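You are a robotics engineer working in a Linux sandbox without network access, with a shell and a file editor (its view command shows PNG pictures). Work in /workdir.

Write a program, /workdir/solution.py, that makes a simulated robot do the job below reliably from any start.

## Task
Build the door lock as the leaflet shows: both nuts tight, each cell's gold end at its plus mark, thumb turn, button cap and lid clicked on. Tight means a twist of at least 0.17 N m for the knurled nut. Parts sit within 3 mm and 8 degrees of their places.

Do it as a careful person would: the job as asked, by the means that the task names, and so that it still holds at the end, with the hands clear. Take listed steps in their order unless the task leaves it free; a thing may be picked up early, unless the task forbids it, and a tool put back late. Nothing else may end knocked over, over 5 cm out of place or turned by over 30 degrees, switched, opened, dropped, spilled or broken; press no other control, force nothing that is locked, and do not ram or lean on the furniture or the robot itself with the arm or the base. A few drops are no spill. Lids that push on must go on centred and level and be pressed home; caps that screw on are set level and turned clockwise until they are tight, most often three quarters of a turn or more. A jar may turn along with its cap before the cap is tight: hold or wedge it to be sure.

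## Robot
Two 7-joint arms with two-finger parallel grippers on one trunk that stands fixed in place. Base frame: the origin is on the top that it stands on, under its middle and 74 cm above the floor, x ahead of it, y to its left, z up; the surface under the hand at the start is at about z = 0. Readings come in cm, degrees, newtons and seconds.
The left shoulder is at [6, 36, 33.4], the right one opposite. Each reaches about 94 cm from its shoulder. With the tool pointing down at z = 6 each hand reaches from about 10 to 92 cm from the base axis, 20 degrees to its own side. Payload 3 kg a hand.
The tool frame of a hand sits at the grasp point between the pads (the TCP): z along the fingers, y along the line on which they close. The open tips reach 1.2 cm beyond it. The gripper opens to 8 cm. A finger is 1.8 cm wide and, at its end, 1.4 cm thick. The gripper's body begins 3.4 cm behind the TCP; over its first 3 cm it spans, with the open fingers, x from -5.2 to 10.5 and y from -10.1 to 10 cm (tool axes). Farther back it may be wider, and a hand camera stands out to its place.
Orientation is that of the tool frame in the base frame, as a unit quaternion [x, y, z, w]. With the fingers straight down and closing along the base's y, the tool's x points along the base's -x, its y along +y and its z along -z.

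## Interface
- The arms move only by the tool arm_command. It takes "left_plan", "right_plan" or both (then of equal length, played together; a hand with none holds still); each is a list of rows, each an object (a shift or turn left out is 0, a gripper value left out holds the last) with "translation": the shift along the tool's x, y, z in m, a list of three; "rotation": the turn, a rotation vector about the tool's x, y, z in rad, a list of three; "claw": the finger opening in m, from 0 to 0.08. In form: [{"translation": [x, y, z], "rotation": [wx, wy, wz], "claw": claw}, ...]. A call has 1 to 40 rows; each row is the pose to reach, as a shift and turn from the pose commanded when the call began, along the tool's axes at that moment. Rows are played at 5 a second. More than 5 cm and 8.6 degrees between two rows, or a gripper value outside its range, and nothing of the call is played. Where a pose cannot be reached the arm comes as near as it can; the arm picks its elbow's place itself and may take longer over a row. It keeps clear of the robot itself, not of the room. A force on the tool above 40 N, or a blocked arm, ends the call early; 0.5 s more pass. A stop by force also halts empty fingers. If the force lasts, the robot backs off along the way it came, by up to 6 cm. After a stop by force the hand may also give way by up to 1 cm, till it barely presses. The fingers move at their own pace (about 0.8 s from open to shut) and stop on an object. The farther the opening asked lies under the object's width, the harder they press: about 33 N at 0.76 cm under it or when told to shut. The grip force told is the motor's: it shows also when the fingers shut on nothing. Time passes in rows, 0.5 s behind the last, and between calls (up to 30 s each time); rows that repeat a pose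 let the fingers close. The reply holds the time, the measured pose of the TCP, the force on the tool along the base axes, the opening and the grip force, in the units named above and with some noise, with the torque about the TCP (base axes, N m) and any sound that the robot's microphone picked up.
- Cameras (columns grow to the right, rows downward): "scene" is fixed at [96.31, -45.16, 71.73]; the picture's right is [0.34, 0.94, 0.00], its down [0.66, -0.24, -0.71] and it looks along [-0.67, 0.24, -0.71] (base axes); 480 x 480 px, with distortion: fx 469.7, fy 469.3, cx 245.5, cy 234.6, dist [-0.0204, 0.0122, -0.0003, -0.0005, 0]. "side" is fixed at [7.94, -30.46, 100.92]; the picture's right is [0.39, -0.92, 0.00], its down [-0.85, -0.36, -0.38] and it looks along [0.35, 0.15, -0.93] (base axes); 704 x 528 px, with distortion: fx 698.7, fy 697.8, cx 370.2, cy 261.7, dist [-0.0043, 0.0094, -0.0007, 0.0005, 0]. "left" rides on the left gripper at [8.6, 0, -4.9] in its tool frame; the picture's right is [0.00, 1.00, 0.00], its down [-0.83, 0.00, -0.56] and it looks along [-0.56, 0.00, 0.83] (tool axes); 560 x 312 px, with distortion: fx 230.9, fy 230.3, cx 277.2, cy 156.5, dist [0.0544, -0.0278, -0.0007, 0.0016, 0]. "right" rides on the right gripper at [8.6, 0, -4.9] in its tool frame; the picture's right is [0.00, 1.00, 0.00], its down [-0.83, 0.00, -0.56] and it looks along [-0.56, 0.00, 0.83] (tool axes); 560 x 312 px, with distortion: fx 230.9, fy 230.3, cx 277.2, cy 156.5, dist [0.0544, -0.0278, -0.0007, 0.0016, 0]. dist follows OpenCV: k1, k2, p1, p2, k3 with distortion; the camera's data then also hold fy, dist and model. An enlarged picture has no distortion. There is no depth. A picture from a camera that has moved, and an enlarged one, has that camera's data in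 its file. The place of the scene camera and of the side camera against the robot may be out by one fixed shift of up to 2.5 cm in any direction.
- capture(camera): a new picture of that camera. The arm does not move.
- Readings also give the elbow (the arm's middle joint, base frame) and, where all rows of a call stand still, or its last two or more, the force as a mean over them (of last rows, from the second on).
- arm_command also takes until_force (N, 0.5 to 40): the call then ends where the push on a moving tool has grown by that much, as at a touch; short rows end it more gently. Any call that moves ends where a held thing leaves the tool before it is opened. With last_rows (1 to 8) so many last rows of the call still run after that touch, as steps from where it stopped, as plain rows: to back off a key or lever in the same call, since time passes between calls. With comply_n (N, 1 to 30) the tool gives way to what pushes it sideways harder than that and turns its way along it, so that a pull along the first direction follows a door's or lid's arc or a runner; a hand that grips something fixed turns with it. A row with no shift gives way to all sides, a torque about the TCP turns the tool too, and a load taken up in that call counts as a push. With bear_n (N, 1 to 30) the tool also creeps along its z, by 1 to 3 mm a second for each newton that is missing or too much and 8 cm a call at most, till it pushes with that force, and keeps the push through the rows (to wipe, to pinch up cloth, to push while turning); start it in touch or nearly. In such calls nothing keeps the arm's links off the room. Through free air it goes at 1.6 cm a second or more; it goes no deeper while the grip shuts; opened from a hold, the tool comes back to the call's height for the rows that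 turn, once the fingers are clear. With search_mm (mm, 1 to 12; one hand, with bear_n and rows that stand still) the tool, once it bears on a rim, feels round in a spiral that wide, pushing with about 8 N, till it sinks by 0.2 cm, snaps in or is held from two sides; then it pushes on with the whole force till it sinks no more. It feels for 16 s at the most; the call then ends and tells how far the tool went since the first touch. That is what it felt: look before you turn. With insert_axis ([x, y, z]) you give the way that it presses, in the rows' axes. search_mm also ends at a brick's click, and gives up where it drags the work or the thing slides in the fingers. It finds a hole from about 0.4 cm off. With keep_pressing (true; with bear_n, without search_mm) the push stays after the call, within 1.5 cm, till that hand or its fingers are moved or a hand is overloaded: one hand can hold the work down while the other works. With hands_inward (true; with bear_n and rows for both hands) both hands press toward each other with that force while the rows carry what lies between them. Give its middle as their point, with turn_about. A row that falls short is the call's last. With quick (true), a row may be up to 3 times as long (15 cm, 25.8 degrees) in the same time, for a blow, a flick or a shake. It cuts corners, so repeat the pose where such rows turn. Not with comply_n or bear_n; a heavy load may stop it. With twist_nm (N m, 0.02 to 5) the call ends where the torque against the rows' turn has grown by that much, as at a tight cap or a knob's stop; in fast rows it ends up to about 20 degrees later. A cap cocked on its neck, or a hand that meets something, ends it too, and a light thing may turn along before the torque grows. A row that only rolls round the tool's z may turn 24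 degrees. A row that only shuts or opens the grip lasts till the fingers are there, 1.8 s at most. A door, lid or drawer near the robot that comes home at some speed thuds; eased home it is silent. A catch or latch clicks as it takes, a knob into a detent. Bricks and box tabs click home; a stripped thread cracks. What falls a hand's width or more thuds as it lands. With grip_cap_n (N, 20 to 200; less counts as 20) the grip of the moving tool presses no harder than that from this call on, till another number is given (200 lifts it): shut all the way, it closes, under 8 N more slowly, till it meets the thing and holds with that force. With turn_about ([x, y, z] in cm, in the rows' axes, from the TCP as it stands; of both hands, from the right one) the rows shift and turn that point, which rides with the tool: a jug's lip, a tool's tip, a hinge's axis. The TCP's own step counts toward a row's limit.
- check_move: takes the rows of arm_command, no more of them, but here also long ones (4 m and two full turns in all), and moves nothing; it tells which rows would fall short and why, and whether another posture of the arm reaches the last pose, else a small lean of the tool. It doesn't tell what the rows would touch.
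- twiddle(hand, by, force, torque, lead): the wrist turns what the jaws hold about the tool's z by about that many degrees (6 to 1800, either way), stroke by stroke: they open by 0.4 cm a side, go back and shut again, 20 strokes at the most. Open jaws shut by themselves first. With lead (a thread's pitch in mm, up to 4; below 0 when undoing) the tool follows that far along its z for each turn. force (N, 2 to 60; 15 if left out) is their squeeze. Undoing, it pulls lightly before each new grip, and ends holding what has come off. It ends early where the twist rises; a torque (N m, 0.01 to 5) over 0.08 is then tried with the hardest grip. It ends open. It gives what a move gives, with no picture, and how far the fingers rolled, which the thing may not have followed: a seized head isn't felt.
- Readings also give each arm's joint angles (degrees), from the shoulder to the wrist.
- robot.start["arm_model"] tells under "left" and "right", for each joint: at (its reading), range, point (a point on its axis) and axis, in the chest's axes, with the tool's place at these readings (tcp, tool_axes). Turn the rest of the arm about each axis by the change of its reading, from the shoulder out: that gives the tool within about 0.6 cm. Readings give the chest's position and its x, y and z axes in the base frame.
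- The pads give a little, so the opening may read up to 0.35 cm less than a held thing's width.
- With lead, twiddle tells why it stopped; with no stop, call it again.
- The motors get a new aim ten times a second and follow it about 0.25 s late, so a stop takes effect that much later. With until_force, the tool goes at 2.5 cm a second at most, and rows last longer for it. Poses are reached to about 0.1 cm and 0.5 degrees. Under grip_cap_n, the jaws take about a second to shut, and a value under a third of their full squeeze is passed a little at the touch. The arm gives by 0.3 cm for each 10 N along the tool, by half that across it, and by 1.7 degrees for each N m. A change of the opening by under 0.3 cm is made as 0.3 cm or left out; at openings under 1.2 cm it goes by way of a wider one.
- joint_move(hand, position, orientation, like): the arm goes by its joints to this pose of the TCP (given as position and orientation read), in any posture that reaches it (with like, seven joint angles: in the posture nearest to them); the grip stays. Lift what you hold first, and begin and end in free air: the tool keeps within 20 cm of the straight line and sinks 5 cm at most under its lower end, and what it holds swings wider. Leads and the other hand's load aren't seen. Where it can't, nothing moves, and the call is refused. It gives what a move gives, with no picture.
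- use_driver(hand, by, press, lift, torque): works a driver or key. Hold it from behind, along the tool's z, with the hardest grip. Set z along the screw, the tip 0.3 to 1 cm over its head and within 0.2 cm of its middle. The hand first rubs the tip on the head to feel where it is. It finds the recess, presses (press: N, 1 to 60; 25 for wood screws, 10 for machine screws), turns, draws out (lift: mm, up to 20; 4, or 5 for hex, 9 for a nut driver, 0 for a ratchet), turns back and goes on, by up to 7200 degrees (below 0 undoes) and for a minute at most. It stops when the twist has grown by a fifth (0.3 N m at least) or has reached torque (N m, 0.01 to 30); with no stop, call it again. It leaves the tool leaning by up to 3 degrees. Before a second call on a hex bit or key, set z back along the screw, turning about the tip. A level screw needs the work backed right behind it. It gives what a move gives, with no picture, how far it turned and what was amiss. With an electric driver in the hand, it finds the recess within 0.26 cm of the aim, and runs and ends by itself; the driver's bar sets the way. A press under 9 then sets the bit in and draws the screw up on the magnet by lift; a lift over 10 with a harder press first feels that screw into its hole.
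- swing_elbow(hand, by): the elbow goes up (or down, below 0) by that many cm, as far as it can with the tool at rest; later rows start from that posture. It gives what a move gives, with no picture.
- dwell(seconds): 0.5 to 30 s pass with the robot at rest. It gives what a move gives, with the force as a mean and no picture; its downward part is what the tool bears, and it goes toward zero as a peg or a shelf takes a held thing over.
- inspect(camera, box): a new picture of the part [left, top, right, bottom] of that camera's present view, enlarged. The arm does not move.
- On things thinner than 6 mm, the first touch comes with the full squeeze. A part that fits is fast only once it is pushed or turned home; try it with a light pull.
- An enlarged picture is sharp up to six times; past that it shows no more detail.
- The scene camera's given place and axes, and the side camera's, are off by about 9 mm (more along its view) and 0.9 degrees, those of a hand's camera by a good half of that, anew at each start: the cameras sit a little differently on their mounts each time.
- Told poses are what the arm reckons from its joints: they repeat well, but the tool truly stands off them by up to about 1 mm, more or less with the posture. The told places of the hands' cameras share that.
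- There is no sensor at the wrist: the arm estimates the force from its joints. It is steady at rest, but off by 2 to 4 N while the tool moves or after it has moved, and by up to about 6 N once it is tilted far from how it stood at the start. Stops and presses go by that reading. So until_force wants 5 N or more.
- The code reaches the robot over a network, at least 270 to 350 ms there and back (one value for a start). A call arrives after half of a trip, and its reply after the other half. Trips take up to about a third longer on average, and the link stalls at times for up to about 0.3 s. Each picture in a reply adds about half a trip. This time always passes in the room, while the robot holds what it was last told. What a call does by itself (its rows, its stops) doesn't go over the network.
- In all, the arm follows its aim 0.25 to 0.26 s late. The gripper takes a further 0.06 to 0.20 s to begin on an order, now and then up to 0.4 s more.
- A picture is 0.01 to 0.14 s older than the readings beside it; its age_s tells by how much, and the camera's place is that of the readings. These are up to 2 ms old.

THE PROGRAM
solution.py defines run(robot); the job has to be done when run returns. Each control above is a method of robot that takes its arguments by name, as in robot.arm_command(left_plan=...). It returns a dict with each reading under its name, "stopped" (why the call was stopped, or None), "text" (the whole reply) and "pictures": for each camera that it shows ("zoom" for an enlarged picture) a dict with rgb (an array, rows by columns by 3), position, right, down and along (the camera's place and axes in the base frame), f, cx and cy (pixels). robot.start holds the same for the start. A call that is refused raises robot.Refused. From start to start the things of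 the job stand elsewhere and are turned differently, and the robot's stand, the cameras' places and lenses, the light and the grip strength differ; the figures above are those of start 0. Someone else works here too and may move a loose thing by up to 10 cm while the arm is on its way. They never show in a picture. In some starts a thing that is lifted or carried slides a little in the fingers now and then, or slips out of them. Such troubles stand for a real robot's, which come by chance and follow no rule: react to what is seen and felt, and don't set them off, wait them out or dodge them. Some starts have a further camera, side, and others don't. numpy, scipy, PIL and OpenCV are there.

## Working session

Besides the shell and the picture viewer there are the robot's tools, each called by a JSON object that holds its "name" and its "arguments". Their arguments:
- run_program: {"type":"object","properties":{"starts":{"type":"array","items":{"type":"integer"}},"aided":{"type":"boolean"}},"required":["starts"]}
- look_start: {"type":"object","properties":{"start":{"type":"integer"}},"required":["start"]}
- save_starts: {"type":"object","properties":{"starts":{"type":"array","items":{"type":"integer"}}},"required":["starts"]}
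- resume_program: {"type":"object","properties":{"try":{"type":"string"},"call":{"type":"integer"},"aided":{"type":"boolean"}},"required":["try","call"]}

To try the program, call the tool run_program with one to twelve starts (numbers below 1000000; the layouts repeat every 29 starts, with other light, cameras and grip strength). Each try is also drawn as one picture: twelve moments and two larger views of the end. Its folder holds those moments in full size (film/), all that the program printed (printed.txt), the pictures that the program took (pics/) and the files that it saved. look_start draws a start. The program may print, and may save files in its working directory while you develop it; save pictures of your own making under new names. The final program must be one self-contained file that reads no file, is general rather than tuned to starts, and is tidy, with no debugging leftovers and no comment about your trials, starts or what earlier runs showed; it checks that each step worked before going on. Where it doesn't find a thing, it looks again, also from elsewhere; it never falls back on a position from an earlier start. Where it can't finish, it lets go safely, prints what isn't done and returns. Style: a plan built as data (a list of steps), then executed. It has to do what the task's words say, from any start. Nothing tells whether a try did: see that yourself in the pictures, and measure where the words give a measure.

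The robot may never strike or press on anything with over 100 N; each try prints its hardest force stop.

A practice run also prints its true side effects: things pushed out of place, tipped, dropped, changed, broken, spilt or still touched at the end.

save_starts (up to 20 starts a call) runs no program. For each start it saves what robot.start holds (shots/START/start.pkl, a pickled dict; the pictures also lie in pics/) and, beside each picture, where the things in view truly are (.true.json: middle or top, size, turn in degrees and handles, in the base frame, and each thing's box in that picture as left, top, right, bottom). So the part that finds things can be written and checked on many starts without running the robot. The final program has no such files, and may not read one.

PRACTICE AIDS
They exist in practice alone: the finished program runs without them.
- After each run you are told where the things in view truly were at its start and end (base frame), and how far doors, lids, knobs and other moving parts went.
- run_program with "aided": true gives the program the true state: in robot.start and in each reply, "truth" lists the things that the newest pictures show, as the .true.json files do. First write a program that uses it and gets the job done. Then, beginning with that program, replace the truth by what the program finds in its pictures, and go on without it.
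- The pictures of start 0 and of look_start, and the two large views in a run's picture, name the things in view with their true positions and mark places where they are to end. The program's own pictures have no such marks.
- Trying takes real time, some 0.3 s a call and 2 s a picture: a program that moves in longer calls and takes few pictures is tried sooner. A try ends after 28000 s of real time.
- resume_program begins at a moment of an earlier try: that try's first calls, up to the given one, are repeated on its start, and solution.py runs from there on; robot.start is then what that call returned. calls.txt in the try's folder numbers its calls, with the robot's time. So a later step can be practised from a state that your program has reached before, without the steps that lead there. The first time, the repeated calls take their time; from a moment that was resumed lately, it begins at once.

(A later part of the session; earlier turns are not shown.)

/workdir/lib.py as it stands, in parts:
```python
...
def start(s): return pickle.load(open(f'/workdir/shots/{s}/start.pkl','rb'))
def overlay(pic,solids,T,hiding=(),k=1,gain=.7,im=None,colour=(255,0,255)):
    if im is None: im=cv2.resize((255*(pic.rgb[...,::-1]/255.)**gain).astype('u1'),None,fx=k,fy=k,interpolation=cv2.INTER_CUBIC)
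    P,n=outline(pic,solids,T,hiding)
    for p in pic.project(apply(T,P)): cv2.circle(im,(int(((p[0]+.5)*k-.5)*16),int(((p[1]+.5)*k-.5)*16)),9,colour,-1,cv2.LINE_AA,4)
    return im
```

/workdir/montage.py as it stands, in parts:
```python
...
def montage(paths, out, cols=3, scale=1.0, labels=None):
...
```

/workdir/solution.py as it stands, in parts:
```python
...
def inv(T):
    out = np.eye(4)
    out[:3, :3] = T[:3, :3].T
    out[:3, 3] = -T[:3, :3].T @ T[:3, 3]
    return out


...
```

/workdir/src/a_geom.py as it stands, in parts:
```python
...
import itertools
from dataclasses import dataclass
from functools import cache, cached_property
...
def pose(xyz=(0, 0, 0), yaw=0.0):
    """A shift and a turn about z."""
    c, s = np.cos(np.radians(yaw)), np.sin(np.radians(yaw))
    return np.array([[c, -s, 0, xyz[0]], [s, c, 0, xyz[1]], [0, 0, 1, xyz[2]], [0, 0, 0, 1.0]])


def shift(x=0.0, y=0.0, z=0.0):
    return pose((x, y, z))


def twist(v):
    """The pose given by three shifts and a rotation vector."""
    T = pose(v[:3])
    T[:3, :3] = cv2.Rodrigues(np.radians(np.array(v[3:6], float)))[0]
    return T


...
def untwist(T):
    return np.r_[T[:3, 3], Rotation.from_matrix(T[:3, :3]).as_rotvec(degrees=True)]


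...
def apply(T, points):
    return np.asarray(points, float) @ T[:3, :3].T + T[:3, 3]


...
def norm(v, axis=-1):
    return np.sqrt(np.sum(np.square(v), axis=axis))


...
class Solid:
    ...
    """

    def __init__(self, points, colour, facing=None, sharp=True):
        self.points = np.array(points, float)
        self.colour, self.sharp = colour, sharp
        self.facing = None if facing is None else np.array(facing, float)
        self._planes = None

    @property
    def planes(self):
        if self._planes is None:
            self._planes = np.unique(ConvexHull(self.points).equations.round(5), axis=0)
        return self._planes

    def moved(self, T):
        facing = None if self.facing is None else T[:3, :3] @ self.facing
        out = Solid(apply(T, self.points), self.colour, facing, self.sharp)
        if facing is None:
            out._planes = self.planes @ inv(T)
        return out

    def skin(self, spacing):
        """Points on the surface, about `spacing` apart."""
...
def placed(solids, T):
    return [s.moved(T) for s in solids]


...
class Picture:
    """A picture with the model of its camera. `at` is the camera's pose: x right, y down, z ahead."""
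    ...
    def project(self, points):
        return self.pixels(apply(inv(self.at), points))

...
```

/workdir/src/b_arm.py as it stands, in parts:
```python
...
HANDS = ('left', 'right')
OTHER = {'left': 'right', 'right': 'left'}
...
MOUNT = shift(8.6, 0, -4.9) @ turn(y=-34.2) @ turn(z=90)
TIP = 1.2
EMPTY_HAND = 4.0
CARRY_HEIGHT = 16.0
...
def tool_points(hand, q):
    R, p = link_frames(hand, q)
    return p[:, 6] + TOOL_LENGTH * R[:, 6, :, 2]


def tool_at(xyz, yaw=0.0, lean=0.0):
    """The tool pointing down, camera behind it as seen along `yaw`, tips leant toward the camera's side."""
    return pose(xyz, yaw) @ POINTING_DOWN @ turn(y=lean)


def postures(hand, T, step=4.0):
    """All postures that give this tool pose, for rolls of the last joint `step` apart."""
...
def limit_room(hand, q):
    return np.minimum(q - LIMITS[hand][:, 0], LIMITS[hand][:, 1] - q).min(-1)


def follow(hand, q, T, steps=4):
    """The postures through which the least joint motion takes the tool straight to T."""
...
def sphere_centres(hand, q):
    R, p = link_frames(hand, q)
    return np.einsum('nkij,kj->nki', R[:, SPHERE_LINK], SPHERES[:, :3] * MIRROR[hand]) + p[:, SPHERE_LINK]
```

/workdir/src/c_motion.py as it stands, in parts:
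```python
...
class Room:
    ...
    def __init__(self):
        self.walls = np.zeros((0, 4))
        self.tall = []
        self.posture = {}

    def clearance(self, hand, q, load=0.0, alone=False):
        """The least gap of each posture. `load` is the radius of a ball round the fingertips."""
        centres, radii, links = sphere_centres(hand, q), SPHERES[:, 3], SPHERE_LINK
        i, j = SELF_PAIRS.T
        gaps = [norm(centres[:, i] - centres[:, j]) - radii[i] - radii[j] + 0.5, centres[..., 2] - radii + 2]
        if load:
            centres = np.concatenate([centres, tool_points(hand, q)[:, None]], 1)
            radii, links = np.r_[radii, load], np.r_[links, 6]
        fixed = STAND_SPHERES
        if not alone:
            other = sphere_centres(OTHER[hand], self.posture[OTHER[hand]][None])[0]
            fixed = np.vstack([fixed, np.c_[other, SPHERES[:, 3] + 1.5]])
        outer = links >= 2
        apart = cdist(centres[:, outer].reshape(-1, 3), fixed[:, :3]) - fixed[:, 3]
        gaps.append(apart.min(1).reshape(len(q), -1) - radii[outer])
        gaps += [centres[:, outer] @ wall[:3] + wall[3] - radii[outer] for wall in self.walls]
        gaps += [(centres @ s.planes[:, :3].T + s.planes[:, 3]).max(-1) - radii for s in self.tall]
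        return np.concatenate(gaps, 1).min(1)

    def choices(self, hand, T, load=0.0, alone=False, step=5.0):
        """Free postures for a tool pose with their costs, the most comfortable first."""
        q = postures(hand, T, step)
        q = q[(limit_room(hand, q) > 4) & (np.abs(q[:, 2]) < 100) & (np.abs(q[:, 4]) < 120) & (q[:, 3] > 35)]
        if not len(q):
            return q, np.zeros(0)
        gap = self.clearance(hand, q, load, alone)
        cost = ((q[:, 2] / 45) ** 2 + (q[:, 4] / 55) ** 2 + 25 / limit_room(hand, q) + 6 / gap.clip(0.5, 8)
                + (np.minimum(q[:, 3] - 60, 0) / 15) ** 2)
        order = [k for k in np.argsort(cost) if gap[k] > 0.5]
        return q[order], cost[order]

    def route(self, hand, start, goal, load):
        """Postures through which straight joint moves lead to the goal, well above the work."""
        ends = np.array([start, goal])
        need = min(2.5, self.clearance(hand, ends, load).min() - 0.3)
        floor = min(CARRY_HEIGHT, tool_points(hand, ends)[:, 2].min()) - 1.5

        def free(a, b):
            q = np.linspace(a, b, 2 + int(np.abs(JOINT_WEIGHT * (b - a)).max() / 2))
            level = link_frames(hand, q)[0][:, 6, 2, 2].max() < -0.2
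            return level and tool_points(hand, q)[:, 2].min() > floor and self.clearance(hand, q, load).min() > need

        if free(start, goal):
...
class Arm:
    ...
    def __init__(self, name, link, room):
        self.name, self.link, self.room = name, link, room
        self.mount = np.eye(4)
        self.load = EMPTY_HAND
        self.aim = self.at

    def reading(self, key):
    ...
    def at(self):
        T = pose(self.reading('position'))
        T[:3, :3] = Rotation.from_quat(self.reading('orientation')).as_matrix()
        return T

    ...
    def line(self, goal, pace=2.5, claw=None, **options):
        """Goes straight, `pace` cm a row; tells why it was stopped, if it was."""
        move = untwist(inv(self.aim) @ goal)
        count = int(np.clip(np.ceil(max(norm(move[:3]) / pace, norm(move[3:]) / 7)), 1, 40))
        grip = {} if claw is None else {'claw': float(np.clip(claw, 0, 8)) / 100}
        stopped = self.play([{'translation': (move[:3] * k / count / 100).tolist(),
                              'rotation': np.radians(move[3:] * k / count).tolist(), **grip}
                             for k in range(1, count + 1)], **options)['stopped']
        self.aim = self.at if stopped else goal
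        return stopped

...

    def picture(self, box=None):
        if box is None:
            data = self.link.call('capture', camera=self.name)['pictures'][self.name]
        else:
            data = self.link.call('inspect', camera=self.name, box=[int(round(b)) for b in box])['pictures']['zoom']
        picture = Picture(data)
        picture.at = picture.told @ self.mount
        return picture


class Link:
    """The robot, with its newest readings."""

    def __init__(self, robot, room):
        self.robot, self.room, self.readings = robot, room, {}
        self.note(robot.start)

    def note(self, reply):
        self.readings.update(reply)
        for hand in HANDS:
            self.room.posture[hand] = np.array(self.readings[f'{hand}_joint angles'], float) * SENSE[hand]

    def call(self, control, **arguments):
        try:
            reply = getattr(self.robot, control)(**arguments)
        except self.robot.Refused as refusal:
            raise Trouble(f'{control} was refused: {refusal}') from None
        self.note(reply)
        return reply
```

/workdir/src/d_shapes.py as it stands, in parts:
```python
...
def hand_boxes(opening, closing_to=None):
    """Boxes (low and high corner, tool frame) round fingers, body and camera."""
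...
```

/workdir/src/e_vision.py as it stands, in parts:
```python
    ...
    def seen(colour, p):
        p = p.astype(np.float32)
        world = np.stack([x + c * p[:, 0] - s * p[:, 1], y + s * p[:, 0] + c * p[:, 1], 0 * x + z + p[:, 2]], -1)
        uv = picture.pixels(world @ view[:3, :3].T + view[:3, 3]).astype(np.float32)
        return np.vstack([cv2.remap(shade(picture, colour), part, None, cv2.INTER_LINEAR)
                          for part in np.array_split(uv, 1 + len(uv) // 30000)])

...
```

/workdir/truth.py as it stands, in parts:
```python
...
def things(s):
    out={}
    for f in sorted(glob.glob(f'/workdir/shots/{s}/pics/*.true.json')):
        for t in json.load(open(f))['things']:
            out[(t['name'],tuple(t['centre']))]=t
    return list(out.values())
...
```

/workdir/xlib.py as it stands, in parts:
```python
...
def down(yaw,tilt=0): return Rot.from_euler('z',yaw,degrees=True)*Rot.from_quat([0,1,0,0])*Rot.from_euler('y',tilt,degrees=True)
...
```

View /workdir/start0/pics/000_side.png

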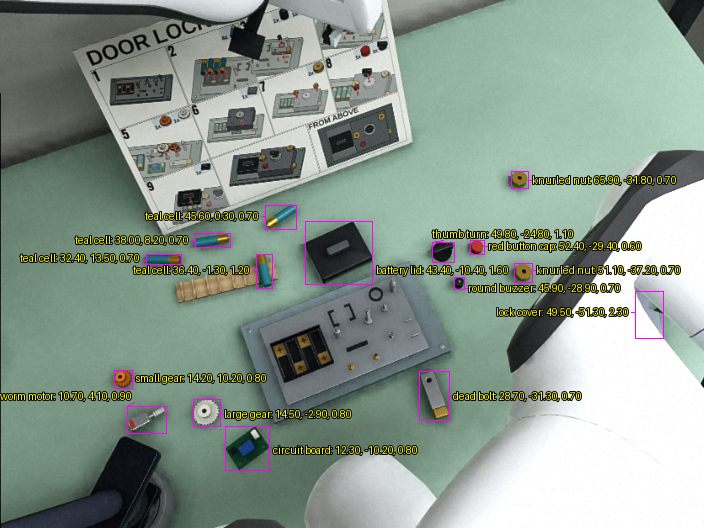

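View /workdir/start0/pics/000_scene.png

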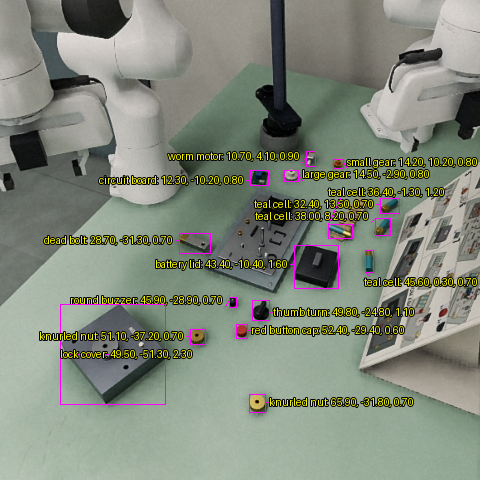

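```bash
cd /workdir; cat exp/t2.py; cat truth.py montage.py colours.py | head -120; ls shots/1 shots/1/pics; ls runs/008_start1; python -c "
from truth import things
import json
for t in things(1).values() if isinstance(things(1),dict) else things(1): print(t)
"
```

```text
PARTS={'bolt':(31.1,-42.2,.7,3.6),'buzzer':(39.6,-33,.7,1.4),'small':(39.6,-9.5,.8,1.5),'cover':(54.1,-60.4,2.3,8),'nut':(33,-50.2,.7,1.5),'turn':(40,-55.2,1.1,2.2),
 'cap':(43.9,-36.3,.6,1.4),'lid':(47,-28.1,1.6,5.2),'rack':(45,-12,.5,7.5)}
def run(robot):
    room=Room(); link=Link(robot,room); A={h:Arm(h,link,room) for h in HANDS}
    known_room(room,pose((30.4,-23.9,0),-90))
    a=A['right']; a.mount=twist([-.27,-.37,1.27,-.04,.40,-.34])
    park(A['left'],-10)
    for name,(x,y,z,r) in PARTS.items():
        n=0
        for yaw,lean in[(0,30),(0,-14),(90,0),(180,0),(-90,-14),(45,10),(-135,0),(-45,0),(135,0)]:
            if n>=6: break
            T=aimed((x,y,z),yaw,lean,24 if r>4 or lean<0 else 20)
            q,c=room.choices('right',T,4)
            if not len(q) or c[0]>9: continue
            try: a.travel(q[0])
            except Trouble as e: print(name,yaw,e); continue
            n+=1
            pts=np.array([(x,y,z)])+r*np.vstack([np.eye(3),-np.eye(3)])*[1,1,.5]
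            shot(a,box_for(a,pts),name)
        print(name,n,link.readings['t'])
    T=tool_at((50,-50,20),0); a.travel(room.choices('right',T,4)[0][0])
    for w in(8,5,3,1.5,0):
        a.grip(w); print(w,a.width,a.reading('grip_force')); shot(a,None,f'fingers{w}'); shot(a,[140,156,420,312],f'fingers{w}')
    save()
import json,glob,pickle
def things(s):
    out={}
    for f in sorted(glob.glob(f'/workdir/shots/{s}/pics/*.true.json')):
        for t in json.load(open(f))['things']:
            out[(t['name'],tuple(t['centre']))]=t
    return list(out.values())
if __name__=='__main__':
    for s in range(40):
        d=pickle.load(open(f'shots/{s}/start.pkl','rb'))
        T=things(s)
        print(s,len(T),list(d['pictures']),d['left_position'],d['right_position'],d['left_orientation'],d['right_orientation'])
        for t in sorted(T,key=lambda t:t['name']):
            if s<3 or t['tilt'] or t['foot_top_z'][0]>0.05: print('    ',{k:v for k,v in t.items() if k!='box'})
import sys, cv2, numpy as np
def montage(paths, out, cols=3, scale=1.0, labels=None):
    ims=[]
    for i,p in enumerate(paths):
        im=cv2.imread(p) if isinstance(p,str) else p
        if im is None: im=np.zeros((100,100,3),np.uint8)
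        im=cv2.resize(im,None,fx=scale,fy=scale,interpolation=cv2.INTER_AREA if scale<1 else cv2.INTER_CUBIC)
        lab=labels[i] if labels else (p[-32:] if isinstance(p,str) else str(i))
        cv2.putText(im,lab,(4,14),cv2.FONT_HERSHEY_SIMPLEX,0.45,(0,0,255),1,cv2.LINE_AA)
        ims.append(im)
    h=max(i.shape[0] for i in ims); w=max(i.shape[1] for i in ims)
    rows=(len(ims)+cols-1)//cols
    M=np.zeros((rows*h,cols*w,3),np.uint8)
    for k,im in enumerate(ims):
        r,c=divmod(k,cols); M[r*h:r*h+im.shape[0],c*w:c*w+im.shape[1]]=im
    cv2.imwrite(out,M)
if __name__=='__main__':
    montage(sys.argv[4:],sys.argv[1],int(sys.argv[2]),float(sys.argv[3]))
from lib import *
def table_colour(rgb):
    x=rgb[::3,::3].reshape(-1,3).astype('f4')+4; l=np.log(x)
    green=l[:,1]-(l[:,0]+l[:,2])/2
    ok=(green>0.07)&(green<0.45)&(x[:,1]>70)
    return np.median(x[ok],0),ok.mean()
def paint(pic,solids,T):
    lab=np.zeros((pic.height,pic.width),np.uint8)
    for k in sorted(range(len(solids)),key=lambda k:solids[k].points[:,2].max()+1e-3*(solids[k].facing is not None)):
        uv=pic.project(apply(T,solids[k].points)); cv2.fillConvexPoly(lab,cv2.convexHull((uv*16).astype('i4')),k+1,shift=4)
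    return lab
def truecam(s,c):
    d=start(s)
    if c not in d['pictures']: return None,None
    p=Picture(d['pictures'][c]); th=[t for t in json.load(open(f'shots/{s}/pics/000_{c}.true.json'))['things'] if t['name'] in KIND and 'box' in t]
    if len(th)<5: return None,None
    from scipy.optimize import least_squares
    def res(x):
        p.at=p.told@twist(x); r=[]
        for t in th:
            uv=p.project(apply(true_pose(t),KIND[t['name']].points)); b=np.array(t['box'])
            r+=list((uv.min(0)+uv.max(0))/2-((b[:2]+b[2:])/2-.5))
        return np.r_[r,x*.3]
    x=least_squares(res,np.zeros(6),loss='soft_l1').x; res(x); return p,th
if __name__=='__main__':
    rows=[]
    for s in range(40):
        for c in('side','scene'):
            p,th=truecam(s,c)
            if p is None: continue
            tc,share=table_colour(p.rgb); 
            if s<14: print(s,c,tc,round(share,2),end=' | ')
            l=np.log((p.rgb.astype('f4')+4)/tc); F=np.dstack([l.mean(2),l[...,0]-l[...,1],l[...,2]-l[...,1]])
            for t in th:
                k=KIND[t['name']]; lab=paint(p,k.solids,true_pose(t))
                for col in {x.colour for x in k.solids}-{''}:
                    m=np.isin(lab,[i+1 for i,x in enumerate(k.solids) if x.colour==col]).astype('u1'); m=cv2.erode(m,np.ones((3,3)))>0
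                    if m.sum()>=3: rows.append((k.name+':'+col,c,*np.median(F[m],0)))
    print()
    for n in sorted({r[0] for r in rows}):
        a=np.array([r[2:] for r in rows if r[0]==n]); print(f'{n:20s}',len(a),*[np.percentile(a[:,j],[3,15,50,85,97]).round(2) for j in range(3)])
shots/1:
pics
start.pkl

shots/1/pics:
000_left.json
000_left.png
000_left.true.json
000_right.json
000_right.png
000_right.true.json
000_scene.json
000_scene.png
000_scene.true.json
000_side.json
000_side.png
000_side.true.json
calls.txt
film
film.png
log.pkl
pics
printed.txt
solution.py
{'name': 'dead bolt', 'centre': [31.1, -42.2, 0.7], 'size': [6.4, 2.0, 1.3], 'yaw': -89.0, 'tilt': 0, 'foot_top_z': [0.0, 1.3], 'box': [299, 288, 313, 300]}
{'name': 'round buzzer', 'centre': [39.6, -33.0, 0.7], 'size': [1.4, 1.4, 1.3], 'yaw': 2.0, 'tilt': 0, 'foot_top_z': [0.0, 1.3], 'box': [340, 341, 347, 349]}
{'name': 'worm motor', 'centre': [27.3, 12.5, 0.9], 'size': [5.0, 1.8, 1.7], 'yaw': 42.0, 'tilt': 0, 'foot_top_z': [0.0, 1.7], 'box': [594, 275, 619, 302]}
{'name': 'large gear', 'centre': [20.4, 3.7, 0.8], 'size': [3.0, 3.0, 1.6], 'yaw': 124.0, 'tilt': 0, 'foot_top_z': [0.0, 1.6], 'box': [547, 237, 568, 258]}
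{'name': 'small gear', 'centre': [39.6, -9.5, 0.8], 'size': [2.0, 2.0, 1.6], 'yaw': 177.0, 'tilt': 0, 'foot_top_z': [0.0, 1.6], 'box': [471, 346, 486, 360]}
{'name': 'circuit board', 'centre': [38.7, 2.7, 0.8], 'size': [5.0, 3.6, 1.6], 'yaw': 80.0, 'tilt': 0, 'foot_top_z': [0.0, 1.6], 'box': [532, 338, 565, 365]}
{'name': 'lock cover', 'centre': [54.1, -60.4, 2.3], 'size': [12.6, 11.6, 4.5], 'yaw': 11.0, 'tilt': 0, 'foot_top_z': [0.0, 4.5], 'box': [144, 421, 218, 466]}
{'name': 'teal cell', 'centre': [28.4, -3.9, 0.7], 'size': [1.4, 5.0, 1.4], 'yaw': 77.0, 'tilt': 0, 'foot_top_z': [0.0, 1.4], 'box': [506, 276, 521, 305]}
{'name': 'teal cell', 'centre': [37.2, -4.5, 0.7], 'size': [1.4, 5.0, 1.4], 'yaw': -136.0, 'tilt': 0, 'foot_top_z': [0.0, 1.4], 'box': [496, 328, 522, 352]}
{'name': 'teal cell', 'centre': [51.6, -13.3, 0.7], 'size': [1.4, 5.0, 1.4], 'yaw': 99.0, 'tilt': 0, 'foot_top_z': [0.0, 1.4], 'box': [448, 406, 459, 437]}
{'name': 'teal cell', 'centre': [44.5, -17.8, 1.2], 'size': [1.4, 5.0, 1.4], 'yaw': -90.0, 'tilt': 7, 'foot_top_z': [0.4, 2.0], 'box': [426, 364, 435, 394]}
{'name': 'knurled nut', 'centre': [33.0, -50.2, 0.7], 'size': [2.2, 2.2, 1.4], 'yaw': 138.0, 'tilt': 0, 'foot_top_z': [0.0, 1.4], 'box': [240, 294, 250, 309]}
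{'name': 'knurled nut', 'centre': [26.9, -62.4, 0.7], 'size': [2.2, 2.2, 1.4], 'yaw': 78.0, 'tilt': 0, 'foot_top_z': [0.0, 1.4], 'box': [173, 256, 188, 270]}
{'name': 'thumb turn', 'centre': [40.0, -55.2, 1.1], 'size': [3.4, 2.8, 2.2], 'yaw': -4.0, 'tilt': 0, 'foot_top_z': [0.0, 2.2]}
{'name': 'red button cap', 'centre': [43.9, -36.3, 0.6], 'size': [1.9, 1.9, 1.2], 'yaw': 168.0, 'tilt': 0, 'foot_top_z': [0.0, 1.2], 'box': [318, 363, 329, 374]}
{'name': 'battery lid', 'centre': [47.0, -28.1, 1.6], 'size': [8.3, 6.7, 3.2], 'yaw': -129.0, 'tilt': 0, 'foot_top_z': [0.0, 3.2], 'box': [339, 359, 400, 421]}
```

```bash
cd /workdir; cat > t_fit.py <<'EOF'
from lib import *
L=pickle.load(open('runs/006_start1/log.pkl','rb'))
print(L[0].keys())
mount=twist([-.274,-.372,1.271,-.043,.395,-.343])
P0=pose((30.42,-23.86,0),-90.06)
ims=[]
rng=np.random.default_rng(0)
for i,e in enumerate(L[:29]):
    p=Picture(e['pic']); p.at=p.told@mount
    t=time.time()
    G=P0@twist(rng.normal(size=6)*[.15,.15,0,0,0,.5])
    T,f=fit([(p,[])],BASE.solids,G,[.5,.5,.3,1,1,3],reach=.5)
    print(i,e.get('tag'),e['cam'],e['box'] is not None and np.round(e['box']),p.focal[0].round(),p.at[:3,3].round(1),untwist(inv(P0)@T).round(3),round(f,2),round(time.time()-t,2))
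    if i in(0,1,4,9,14,20): ims.append(overlay(p,BASE.solids,T))
montage(ims,'view/a.png',2,1.3)
EOF
python t_fit.py
```

```text
dict_keys(['cam', 'box', 'tag', 'pic', 'read'])
0 plate right False 231.0 [ 30.5 -23.9  22.1] [-0.027 -0.053 -0.055 -0.261 -0.12   0.004] 0.84 0.08
1 plate right [110.  57. 297. 161.] 697.0 [ 30.5 -23.9  22.1] [-0.027 -0.05  -0.018 -0.065 -0.045 -0.007] 0.96 0.05
2 plate right [257.  58. 443. 162.] 697.0 [ 30.5 -23.9  22.1] [-0.018 -0.053 -0.019 -0.195 -0.063 -0.032] 0.94 0.07
3 plate right [110. 104. 297. 208.] 692.0 [ 30.5 -23.9  22.1] [-0.023 -0.049 -0.027 -0.03  -0.082  0.023] 0.96 0.07
4 plate right [256. 105. 443. 209.] 692.0 [ 30.5 -23.9  22.1] [-0.028 -0.048 -0.04  -0.03  -0.037  0.009] 0.96 0.08
5 plate right [110. 152. 297. 256.] 696.0 [ 30.5 -23.9  22.1] [-0.023 -0.045 -0.04   0.051 -0.068  0.004] 0.95 0.07
6 plate right [256. 152. 443. 256.] 696.0 [ 30.5 -23.9  22.1] [-0.023 -0.048 -0.023  0.053 -0.005  0.051] 0.96 0.07
7 plate right False 231.0 [ 21.  -23.8  20.7] [-0.042  0.015 -0.054  0.197  0.044  0.033] 0.77 0.06
8 plate right [109.  69. 296. 173.] 696.0 [ 21.  -23.8  20.7] [-0.023  0.007 -0.056  0.172 -0.124  0.008] 0.95 0.05
9 plate right [261.  69. 447. 173.] 695.0 [ 21.  -23.8  20.7] [-0.028  0.005 -0.053  0.152  0.099  0.008] 0.96 0.06
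10 plate right [120. 141. 306. 245.] 695.0 [ 21.  -23.8  20.7] [-0.029 -0.    -0.061  0.014 -0.067 -0.02 ] 0.93 0.07
11 plate right [250. 141. 437. 245.] 695.0 [ 21.  -23.8  20.7] [-0.023 -0.01  -0.034  0.206  0.014  0.007] 0.91 0.07
12 plate right False 231.0 [ 31.2 -36.6  19.9] [-0.028 -0.    -0.028 -0.072  0.196 -0.028] 0.81 0.06
13 plate right [169.   6. 384. 126.] 608.0 [ 31.2 -36.6  19.9] [-0.019 -0.014 -0.043  0.174 -0.176  0.092] 0.86 0.06
14 plate right [169.  97. 384. 217.] 600.0 [ 31.2 -36.6  19.9] [-0.038  0.013 -0.033  0.148  0.11  -0.114] 0.9 0.07
15 plate right [169. 156. 384. 276.] 605.0 [ 31.2 -36.6  19.9] [-0.005  0.018  0.005  0.232  0.046 -0.154] 0.85 0.07
16 plate right False 231.0 [ 43.8 -25.5  19.9] [-0.025  0.046 -0.023  0.064  0.079 -0.02 ] 0.7 0.06
17 plate right [252. 123. 439. 227.] 693.0 [ 43.8 -25.6  19.9] [-0.025  0.004 -0.073  0.232 -0.107  0.065] 0.91 0.08
18 plate right [130. 140. 317. 244.] 696.0 [ 43.8 -25.6  19.9] [-0.031 -0.011 -0.08   0.111  0.083  0.023] 0.91 0.08
19 plate right [251.  56. 438. 160.] 698.0 [ 43.8 -25.6  19.9] [-0.019 -0.015 -0.082  0.125 -0.144  0.115] 0.8 0.06
20 plate right [105.  80. 292. 184.] 694.0 [ 43.8 -25.6  19.9] [-0.02  -0.012 -0.062 -0.028 -0.021  0.026] 0.84 0.06
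21 plate right False 231.0 [ 30.6 -10.5  19.9] [ 0.019  0.003 -0.07  -0.197  0.036 -0.072] 0.83 0.06
22 plate right [169. 154. 385. 274.] 605.0 [ 30.6 -10.5  19.9] [-0.006 -0.004 -0.05  -0.031  0.121 -0.006] 0.96 0.07
23 plate right [169.  95. 385. 215.] 601.0 [ 30.6 -10.5  19.9] [ 0.015 -0.004 -0.053 -0.081  0.07   0.006] 0.96 0.07
24 plate right [170.   4. 385. 124.] 606.0 [ 30.6 -10.5  19.9] [ 0.019 -0.003 -0.019 -0.045 -0.203  0.013] 0.93 0.06
25 plate right False 231.0 [ 22.8 -24.5  21.9] [-0.016  0.047 -0.008  0.056  0.083  0.041] 0.8 0.06
26 plate right [121.  22. 281. 111.] 818.0 [ 22.8 -24.5  21.9] [-0.006  0.047 -0.03  -0.109 -0.131 -0.016] 0.95 0.06
27 plate right [205.  21. 365. 110.] 815.0 [ 22.8 -24.5  21.9] [-0.008  0.054 -0.034 -0.019 -0.028  0.018] 0.94 0.08
28 plate right [290.  21. 450. 110.] 808.0 [ 22.8 -24.5  21.9] [-0.005  0.045 -0.008  0.133 -0.013  0.014] 0.93 0.08
```

View /workdir/view/a.png

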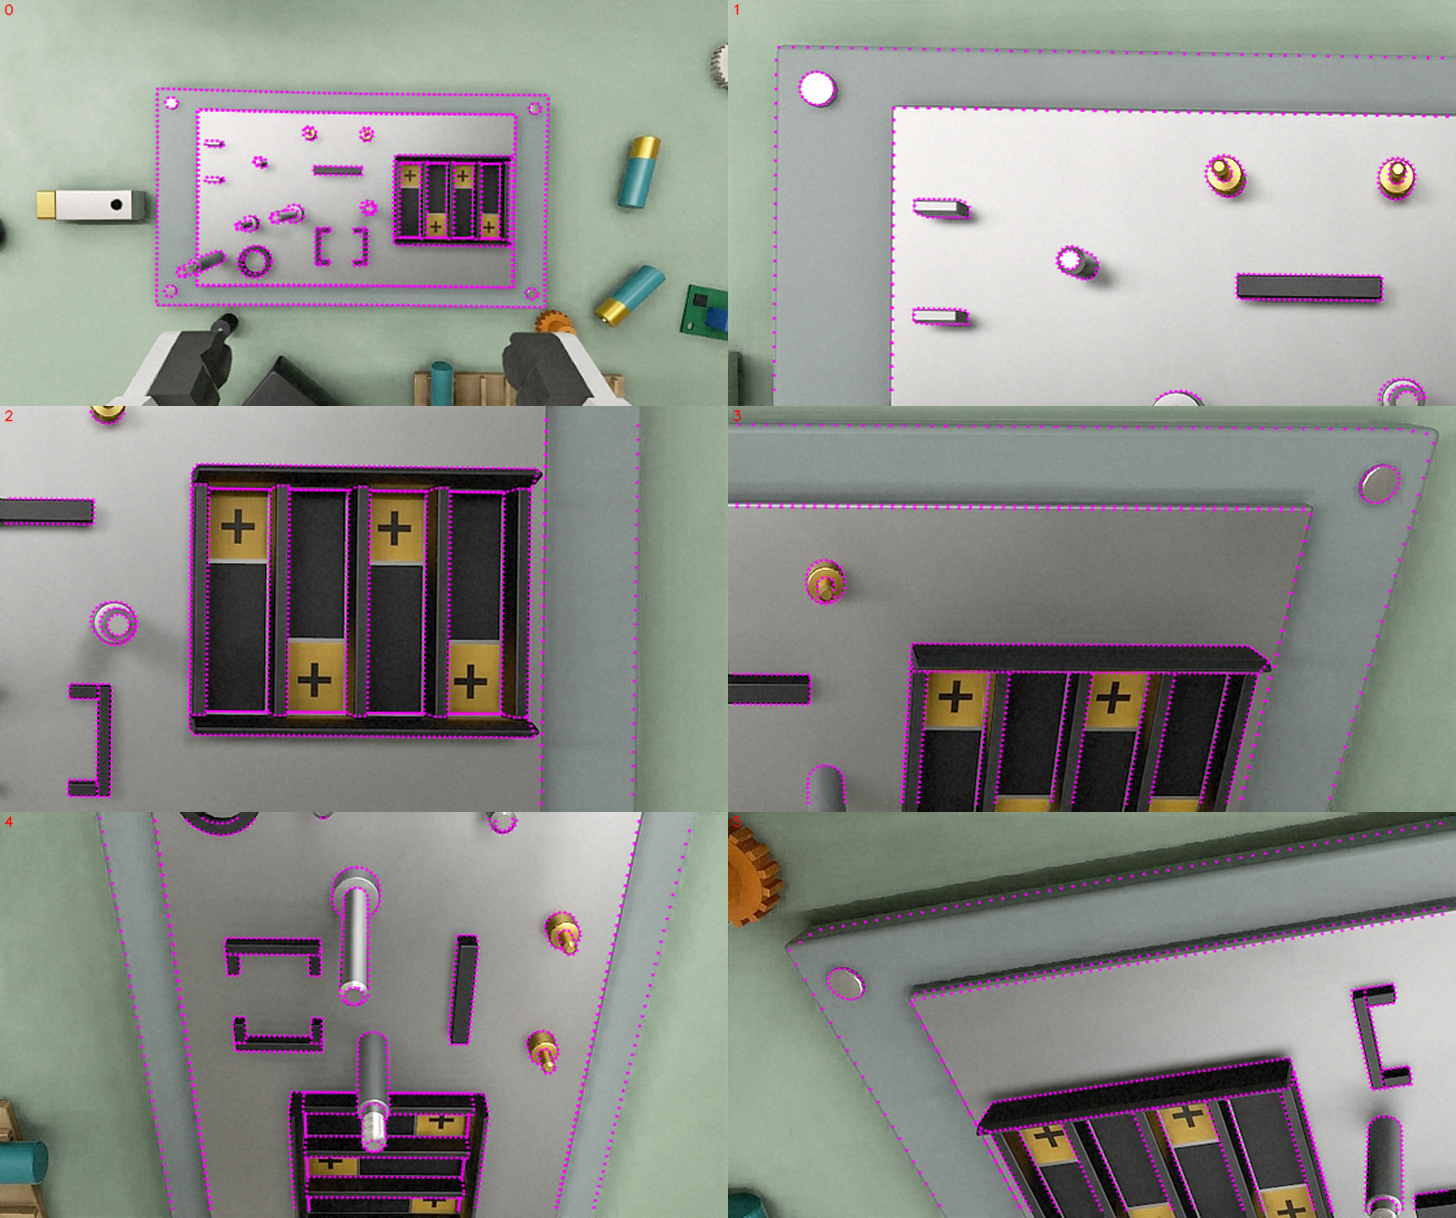

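```bash
cd /workdir; cat > t_mount.py <<'EOF'
from lib import *
for s in range(0,40,5):
    d=start(s)
    for h in HANDS:
        T=pose(d[h+'_position']); T[:3,:3]=Rotation.from_quat(d[h+'_orientation']).as_matrix()
        p=Picture(d['pictures'][h]); print(s,h,untwist(inv(T)@p.told@inv(MOUNT)).round(2),p.focal.round(1),p.centre,p.dist.round(3),d[h+'_position'],d[h+'_gripper_width'])
L=pickle.load(open('runs/008_start1/log.pkl','rb'))
for e in L[::4]:
    r=e['read'];T=pose(r['right_position']); T[:3,:3]=Rotation.from_quat(r['right_orientation']).as_matrix()
    p=Picture(e['pic']); C=p.told@inv(MOUNT); print(e['tag'],(C[:3,3]-T[:3,3]).round(2),untwist(inv(T)@C)[3:].round(2))
print(start(1).keys())
EOF
python t_mount.py; cat t_fing2.py | head -50
```

```text
0 left [-0.1   0.01  0.06 -0.04 -0.08  0.07] [230.9 230.3] [277.2 156.5] [ 0.054 -0.028 -0.001  0.002  0.   ] [54.36, -1.62, 35.98] 8.0
0 right [ 0.14 -0.08 -0.05 -0.03 -0.14 -0.01] [230.9 230.3] [277.2 156.5] [ 0.054 -0.028 -0.001  0.002  0.   ] [39.46, -53.29, 32.29] 8.0
5 left [-0.06 -0.04  0.07  0.05 -0.07  0.03] [230.9 230.3] [277.2 156.5] [ 0.054 -0.028 -0.001  0.002  0.   ] [62.7, -2.23, 34.23] 8.0
5 right [ 0.1  -0.02 -0.01  0.09 -0.   -0.01] [230.9 230.3] [277.2 156.5] [ 0.054 -0.028 -0.001  0.002  0.   ] [35.48, -42.02, 28.91] 8.0
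10 left [ 0.02  0.05  0.09  0.06 -0.03  0.04] [230.9 230.3] [277.2 156.5] [ 0.054 -0.028 -0.001  0.002  0.   ] [62.1, -2.59, 31.7] 8.0
10 right [-0.08 -0.14 -0.01 -0.   -0.06  0.05] [230.9 230.3] [277.2 156.5] [ 0.054 -0.028 -0.001  0.002  0.   ] [34.5, -50.43, 32.35] 8.0
15 left [-0.04 -0.08  0.04 -0.03 -0.11  0.04] [230.9 230.3] [277.2 156.5] [ 0.054 -0.028 -0.001  0.002  0.   ] [58.76, -0.36, 37.08] 8.02
15 right [ 0.08  0.07 -0.01 -0.07 -0.12  0.1 ] [230.9 230.3] [277.2 156.5] [ 0.054 -0.028 -0.001  0.002  0.   ] [46.76, -40.67, 36.5] 8.02
20 left [-0.06 -0.06  0.05  0.03 -0.01  0.15] [230.9 230.3] [277.2 156.5] [ 0.054 -0.028 -0.001  0.002  0.   ] [48.22, -5.79, 35.69] 8.0
20 right [ 0.14  0.04 -0.02  0.02 -0.02  0.13] [230.9 230.3] [277.2 156.5] [ 0.054 -0.028 -0.001  0.002  0.   ] [46.36, -47.44, 30.59] 8.0
25 left [ 0.05 -0.02  0.03  0.07 -0.06 -0.07] [230.9 230.3] [277.2 156.5] [ 0.054 -0.028 -0.001  0.002  0.   ] [60.48, 1.94, 32.54] 8.01
25 right [-0.1   0.03 -0.04  0.07 -0.03 -0.03] [230.9 230.3] [277.2 156.5] [ 0.054 -0.028 -0.001  0.002  0.   ] [48.05, -44.21, 36.83] 8.01
30 left [ 0.04  0.08  0.07 -0.    0.02 -0.08] [230.9 230.3] [277.2 156.5] [ 0.054 -0.028 -0.001  0.002  0.   ] [55.0, -6.13, 33.02] 8.0
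30 right [-0.08 -0.08 -0.02  0.07 -0.03 -0.05] [230.9 230.3] [277.2 156.5] [ 0.054 -0.028 -0.001  0.002  0.   ] [30.75, -43.35, 34.38] 8.0
35 left [-0.06  0.04  0.05  0.01 -0.    0.04] [230.9 230.3] [277.2 156.5] [ 0.054 -0.028 -0.001  0.002  0.   ] [63.51, 1.03, 36.69] 8.0
35 right [ 0.03 -0.1  -0.02  0.02  0.02  0.06] [230.9 230.3] [277.2 156.5] [ 0.054 -0.028 -0.001  0.002  0.   ] [43.18, -42.28, 34.42] 8.0
bolt [-0.1  -0.06  0.05] [-0.03 -0.05  0.08]
buzzer [-0.1  -0.05  0.06] [-0.13 -0.04  0.04]
small [-0.07 -0.09 -0.  ] [0.08 0.18 0.06]
small [-0.06 -0.02  0.01] [ 0.03  0.02 -0.06]
cover [-0.06 -0.02  0.03] [-0.04 -0.03 -0.02]
nut [-0.13 -0.03 -0.01] [0.08 0.04 0.05]
nut [-0.09 -0.01 -0.  ] [ 0.05 -0.06  0.07]
turn [-0.07 -0.05  0.01] [ 0.04  0.01 -0.03]
cap [-0.1  -0.09  0.02] [-0.06  0.02  0.06]
cap [-0.13 -0.05  0.03] [-0.1  -0.11  0.22]
lid [-0.09 -0.03  0.05] [-0.03 -0.04 -0.13]
rack [-0.11 -0.06 -0.01] [0.06 0.04 0.01]
rack [-0.1  -0.02  0.02] [0.11 0.09 0.02]
fingers5 [-0.08 -0.05  0.02] [ 0.   -0.08  0.04]
fingers1.5 [-0.08 -0.05  0.01] [ 0.   -0.08  0.04]
dict_keys(['stopped', 'text', 't', 'left_position', 'left_orientation', 'left_force', 'left_ft_torque', 'left_gripper_width', 'left_grip_force', 'left_joint angles', 'left_elbow', 'right_position', 'right_orientation', 'right_force', 'right_ft_torque', 'right_gripper_width', 'right_grip_force', 'right_joint angles', 'right_elbow', 'chest position', 'chest axes', 'pictures', 'arm_model'])
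from dev import *
import types
exec(open('src/b_arm.py').read())
L=pickle.load(open('runs/008_start1/log.pkl','rb')); f=[l for l in L if l['tag'].startswith('fingers')]
D=twist([-.274,-.372,1.271,-.043,.395,-.343])
# all openings in one model: each picture sees only its own pair (others shifted away)
use=(0,3,5,7); pics=[Picture(f[i]['pic']) for i in use]; W=[f[i]['read']['right_gripper_width'] for i in use]
def fingers(w,g):
    S=[]
    for s in(-1,1):
        S.append(Solid([(g.x,s*(w/2+y),z) for y in(g.a,g.b) for z in(g.z0,g.z1)],'',(1,0,0)))
        S.append(Solid([(g.x,s*(w/2+y),z) for y in(g.c,g.a) for z in(g.z2,g.z1)],'',(1,0,0)))
    return S
def build(q):
    g=types.SimpleNamespace(**q); return [s.moved(shift(z=-300*k)) for k,w in enumerate(W) for s in fingers(w,g)],np.eye(4)
cam=lambda q,k:shift(q['dx'],q['dy'],q['dz']-300*k)@turn(q['rx'],0,q['rz'])@MOUNT@D
import dev
_s=dev.samples
def s2(p,solids,T,step):
    idx,n,uv=_s(p,solids,T,step); k=pics.index(p); ok=(idx[:,0]//4==k)
    P=where(solids,idx); ok&=np.abs(P[:,1])>W[k]/2+.3
    return idx[ok],n[ok],uv[ok]
dev.samples=s2
for free in (['x','a','b','z0','z1','z2','dy','rx','rz'],):
    P=dict(x=.88,a=.95,b=1.4,c=.1,z0=-.6,z1=1.08,z2=-.55,dx=0,dy=0,dz=0,rx=0,rz=0)
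    bundle(pics,build,P,free,cam,[.15,.1,.08,.05,.04],step=3); print({k:round(float(v),3) for k,v in P.items()})
ims=[overlay(Picture(f[i]['pic'],cam(P,0)),fingers(w,types.SimpleNamespace(**P)),np.eye(4),3,.6,3)[3*180:] for i,w in list(zip(use,W))[1:3]]
montage(ims,'view/a.png',1,.8)
```

```bash
cd /workdir; python - <<'EOF'
import re
s=open('src/c_motion.py').read()
s=s.replace('''        self.posture = {}

    def clearance(self, hand, q, load=0.0, alone=False):
        """The least gap of each posture. `load` is the radius of a ball round the fingertips."""''','''        self.posture, self.parked = {}, {}

    def clearance(self, hand, q, others, load=0.0):
        """The least gap of each posture, with the other arm as in `others` and a ball of radius `load` in hand."""''')
s=s.replace('''        if not alone:
            other = sphere_centres(OTHER[hand], self.posture[OTHER[hand]][None])[0]''','''        if OTHER[hand] in others:
            other = sphere_centres(OTHER[hand], others[OTHER[hand]][None])[0]''')
s=s.replace('''    def choices(self, hand, T, load=0.0, alone=False, step=5.0):
        """Free postures for a tool pose with their costs, the most comfortable first."""
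        q = postures(hand, T, step)''','''    def choices(self, hand, T):
        """Free postures for a tool pose with their costs, the most comfortable first."""
        q = postures(hand, T)''')
s=s.replace("gap = self.clearance(hand, q, load, alone)","gap = self.clearance(hand, q, self.parked)")
s=s.replace("self.clearance(hand, ends, load).min() - 0.3)","self.clearance(hand, ends, self.posture, load).min() - 0.3)")
s=s.replace('''            return level and tool_points(hand, q)[:, 2].min() > floor and self.clearance(hand, q, load).min() > need
''','''            return (level and tool_points(hand, q)[:, 2].min() > floor
                    and self.clearance(hand, q, self.posture, load).min() > need)
''')
s=s.replace('''        self.mount = np.eye(4)
        self.load = EMPTY_HAND
        self.aim = self.at
''','''        self.lens = Picture(link.robot.start['pictures'][name])
        self.mount, self.bias = np.eye(4), np.zeros(3)
        self.load = EMPTY_HAND
        self.aim = self.at
''')
s=s.replace('''    @property
    def q(self):''','''    @property
    def tool(self):
        """The tool's pose as the hand's camera reckons it."""
        return shift(*self.bias) @ self.at

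    @property
    def q(self):''')
s=s.replace('''        move = untwist(inv(self.aim) @ goal)
''','''        goal = shift(*-self.bias) @ goal
        move = untwist(inv(self.aim) @ goal)
''')
s=s[:s.index("    def picture(self, box=None):")]+'''    def picture(self, box=None):
        if box is None:
            data = self.link.call('capture', camera=self.name)['pictures'][self.name]
        else:
            data = self.link.call('inspect', camera=self.name, box=[int(round(b)) for b in box])['pictures']['zoom']
        picture = Picture(data)
        picture.at = picture.told @ self.mount
        self.bias = (picture.told @ inv(MOUNT) - self.at)[:3, 3]
        return picture

    def close_up(self, points, most=4.0):
        """A picture enlarged to just hold these points."""
        self.lens.at = self.tool @ MOUNT @ self.mount
        size = np.array([self.lens.width, self.lens.height])
        uv = self.lens.project(points).clip(0, size)
        half = size / 2 * np.clip(np.max((np.ptp(uv, axis=0) + 16) / size), 1 / most, 1)
        middle = np.clip((uv.min(0) + uv.max(0)) / 2, half, size - half)
        return self.picture(np.r_[middle - half, middle + half])


'''+s[s.index("class Link:"):]
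open('src/c_motion.py','w').write(s)
EOF
cat > src/f_bench.py <<'EOF'


# ---------------------------------------------------------------- what lies where

@dataclass(eq=False)
class Thing:
    kind: Kind
    at: np.ndarray
    fitted: bool = False

    @property
    def solids(self):
        return placed(self.kind.solids, self.at)

    @property
    def points(self):
        return apply(self.at, self.kind.points)

    @property
    def xy(self):
        return self.at[:2, 3]


class Bench:
    """The things on the table, as last seen."""

    def __init__(self):
        self.things = []

    def first(self, kind):
        return next((t for t in self.things if t.kind is kind), None)

    def loose(self, kind):
        return [t for t in self.things if t.kind is kind and not t.fitted]

    def near(self, xy, reach, without=()):
        return [t for t in self.things if t not in without and norm(t.xy - xy[:2]) < reach + t.kind.radius]

    def solids(self, xy, reach, without=()):
        return [s for t in self.near(xy, reach, without) for s in t.solids]

    def skin(self, xy, reach, without=()):
        return np.vstack([np.zeros((0, 3))] + [apply(t.at, t.kind.skin) for t in self.near(xy, reach, without)
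                                               if t.kind is not LEAFLET])
EOF
cat > src/g_carry.py <<'EOF'


# ---------------------------------------------------------------- choosing hand, grip and posture

@dataclass
class Reach:
    """How a hand comes down to a part that stands, or is to stand, at `part`."""
    cost: float
    part: np.ndarray
    above: np.ndarray
    opening: float


@dataclass
class Carry:
    """One way to take a thing up and set it down. `hold` is the tool's pose in the thing's frame."""
    cost: float
    hand: str
    thing: Thing
    hold: np.ndarray
    width: float
    take: Reach
    put: Reach


def raised(T, height=CARRY_HEIGHT):
    return shift(z=height - T[2, 3]) @ T


def hand_gap(tool, boxes, points):
    """The least gap between the hand's boxes and the points or the table."""
    local = apply(inv(tool), points)
    local = local[(np.abs(local) < 13).all(1)]
    out = np.maximum(boxes[:, None, 0] - local, local - boxes[:, None, 1])
    lowest = tool[2, 3] + np.minimum(boxes[:, 0] * tool[2, :3], boxes[:, 1] * tool[2, :3]).sum(1).min()
    return min((norm(out.clip(0)) + out.max(-1).clip(None, 0)).min(initial=9), 3 * lowest)


class Planner:
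    def __init__(self, room, bench):
        self.room, self.bench = room, bench

    def descent(self, hand, tool):
        """The cost of the best way straight down to a tool pose, and the posture from which it starts."""
        best = np.inf, None
        choices, costs = self.room.choices(hand, tool)
        for q, cost in zip(choices[:12:2], costs[:12:2]):
            if cost > best[0] - 1:
                break
            path = follow(hand, q, raised(tool), 3)
            spare, gap = limit_room(hand, path).min(), self.room.clearance(hand, path, self.room.parked).min()
            if spare > 3 and gap > 0.5 and cost + 15 / spare + 2 / gap < best[0]:
                best = cost + 15 / spare + 2 / gap, path[-1]
        return best

    def reach(self, hand, thing, at, hold, width, spares):
        """The best Reach to a thing at a pose, among the turns in which the thing looks the same."""
        points = self.bench.skin(at[:3, 3], 12, [thing])
        best = Reach(np.inf, at, None, 0)
        for yaw in np.arange(0, 360, thing.kind.period):
            part = at @ pose(yaw=yaw)
            gaps = [hand_gap(part @ hold, hand_boxes(width + spare, width), points) for spare in spares]
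            spare, gap = next(((s, g) for s, g in zip(spares, gaps) if g > 0.4), (spares[-1], gaps[-1]))
            crowding = 0.6 / gap + (spare < spares[0]) if gap > 0.03 else np.inf
            if crowding + 2 < best.cost:
                cost, above = self.descent(hand, part @ hold)
                if cost + crowding < best.cost:
                    best = Reach(cost + crowding, part, above, width + spare)
        return best

    def takes(self, thing, grips, leans=(0,)):
        """Every way to take a thing up, as Carry with no place to go."""
        found = []
        for hand, grip, lean in itertools.product(HANDS, grips, leans):
            for yaw in grip.yaws:
                hold = shift(*grip.tips) @ tool_at((0, 0, 0), yaw, lean) @ shift(z=-TIP)
                take = self.reach(hand, thing, thing.at, hold, grip.width, (1.8, 1.2, 0.7))
                if take.cost < np.inf:
                    found.append(Carry(take.cost + abs(lean) / 8, hand, thing, hold, grip.width, take, None))
        return sorted(found, key=lambda carry: carry.cost)

    def deliver(self, takes, goal):
        """The best of these ways to take a thing that also sets it down at the goal."""
        best = None
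        for take in takes:
            if best is None or take.cost + 2 < best.cost:
                put = self.reach(take.hand, take.thing, goal, take.hold, take.width, (0.9, 0.5))
                if take.cost + put.cost < (np.inf if best is None else best.cost):
                    best = replace(take, cost=take.cost + put.cost, put=put)
        return best

    def direct(self, thing, seat):
        return self.deliver(self.takes(thing, thing.kind.grips[:1]), seat)
EOF
sed -i 's/^from dataclasses import dataclass$/from dataclasses import dataclass, replace/' src/a_geom.py
cat t_leaf.py | head -30; python -c "
import pickle; p=pickle.load(open('/workdir/plates.pkl','rb')); print(type(p), list(p.items())[:3] if isinstance(p,dict) else p[:3])"
```

```text
from lib import *
from colours import truecam
P=pickle.load(open('plates.pkl','rb')); ims=[]
for s,c in((3,'side'),(16,'side'),(10,'scene'),(13,'scene'),(9,'scene'),(37,'scene')):
    p,_=truecam(s,c); B=pose(P[s][:3,3],round(yaw_of(P[s])/45)*45)
    u,v=np.meshgrid(np.arange(-28,28,.1),np.arange(35,-5,-.1))
    W=apply(B@shift(2.3,25.7),np.stack([u,v*13.5/29.74,v*26.5/29.74],-1))
    im=sample(p.rgb[...,::-1].copy(),p.project(W)); cv2.rectangle(im,(70,53),(490,350),(255,0,255)); ims.append(im)
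montage(ims,'view/a.png',3)
<class 'dict'> [(0, array([[  0.69408855,   0.71988963,   0.        ,  31.16108052],
       [ -0.71988963,   0.69408855,   0.        , -16.46496629],
       [  0.        ,   0.        ,   1.        ,   0.        ],
       [  0.        ,   0.        ,   0.        ,   1.        ]])), (1, array([[-7.19670485e-03,  9.99974103e-01,  0.00000000e+00,
         3.06199164e+01],
       [-9.99974103e-01, -7.19670485e-03,  0.00000000e+00,
        -2.38039315e+01],
       [ 0.00000000e+00,  0.00000000e+00,  1.00000000e+00,
         0.00000000e+00],
       [ 0.00000000e+00,  0.00000000e+00,  0.00000000e+00,
         1.00000000e+00]])), (2, array([[ 1.36771422e-03,  9.99999065e-01,  0.00000000e+00,
         3.05291629e+01],
       [-9.99999065e-01,  1.36771422e-03,  0.00000000e+00,
        -2.36408993e+01],
       [ 0.00000000e+00,  0.00000000e+00,  1.00000000e+00,
         0.00000000e+00],
       [ 0.00000000e+00,  0.00000000e+00,  0.00000000e+00,
         1.00000000e+00]]))]
```

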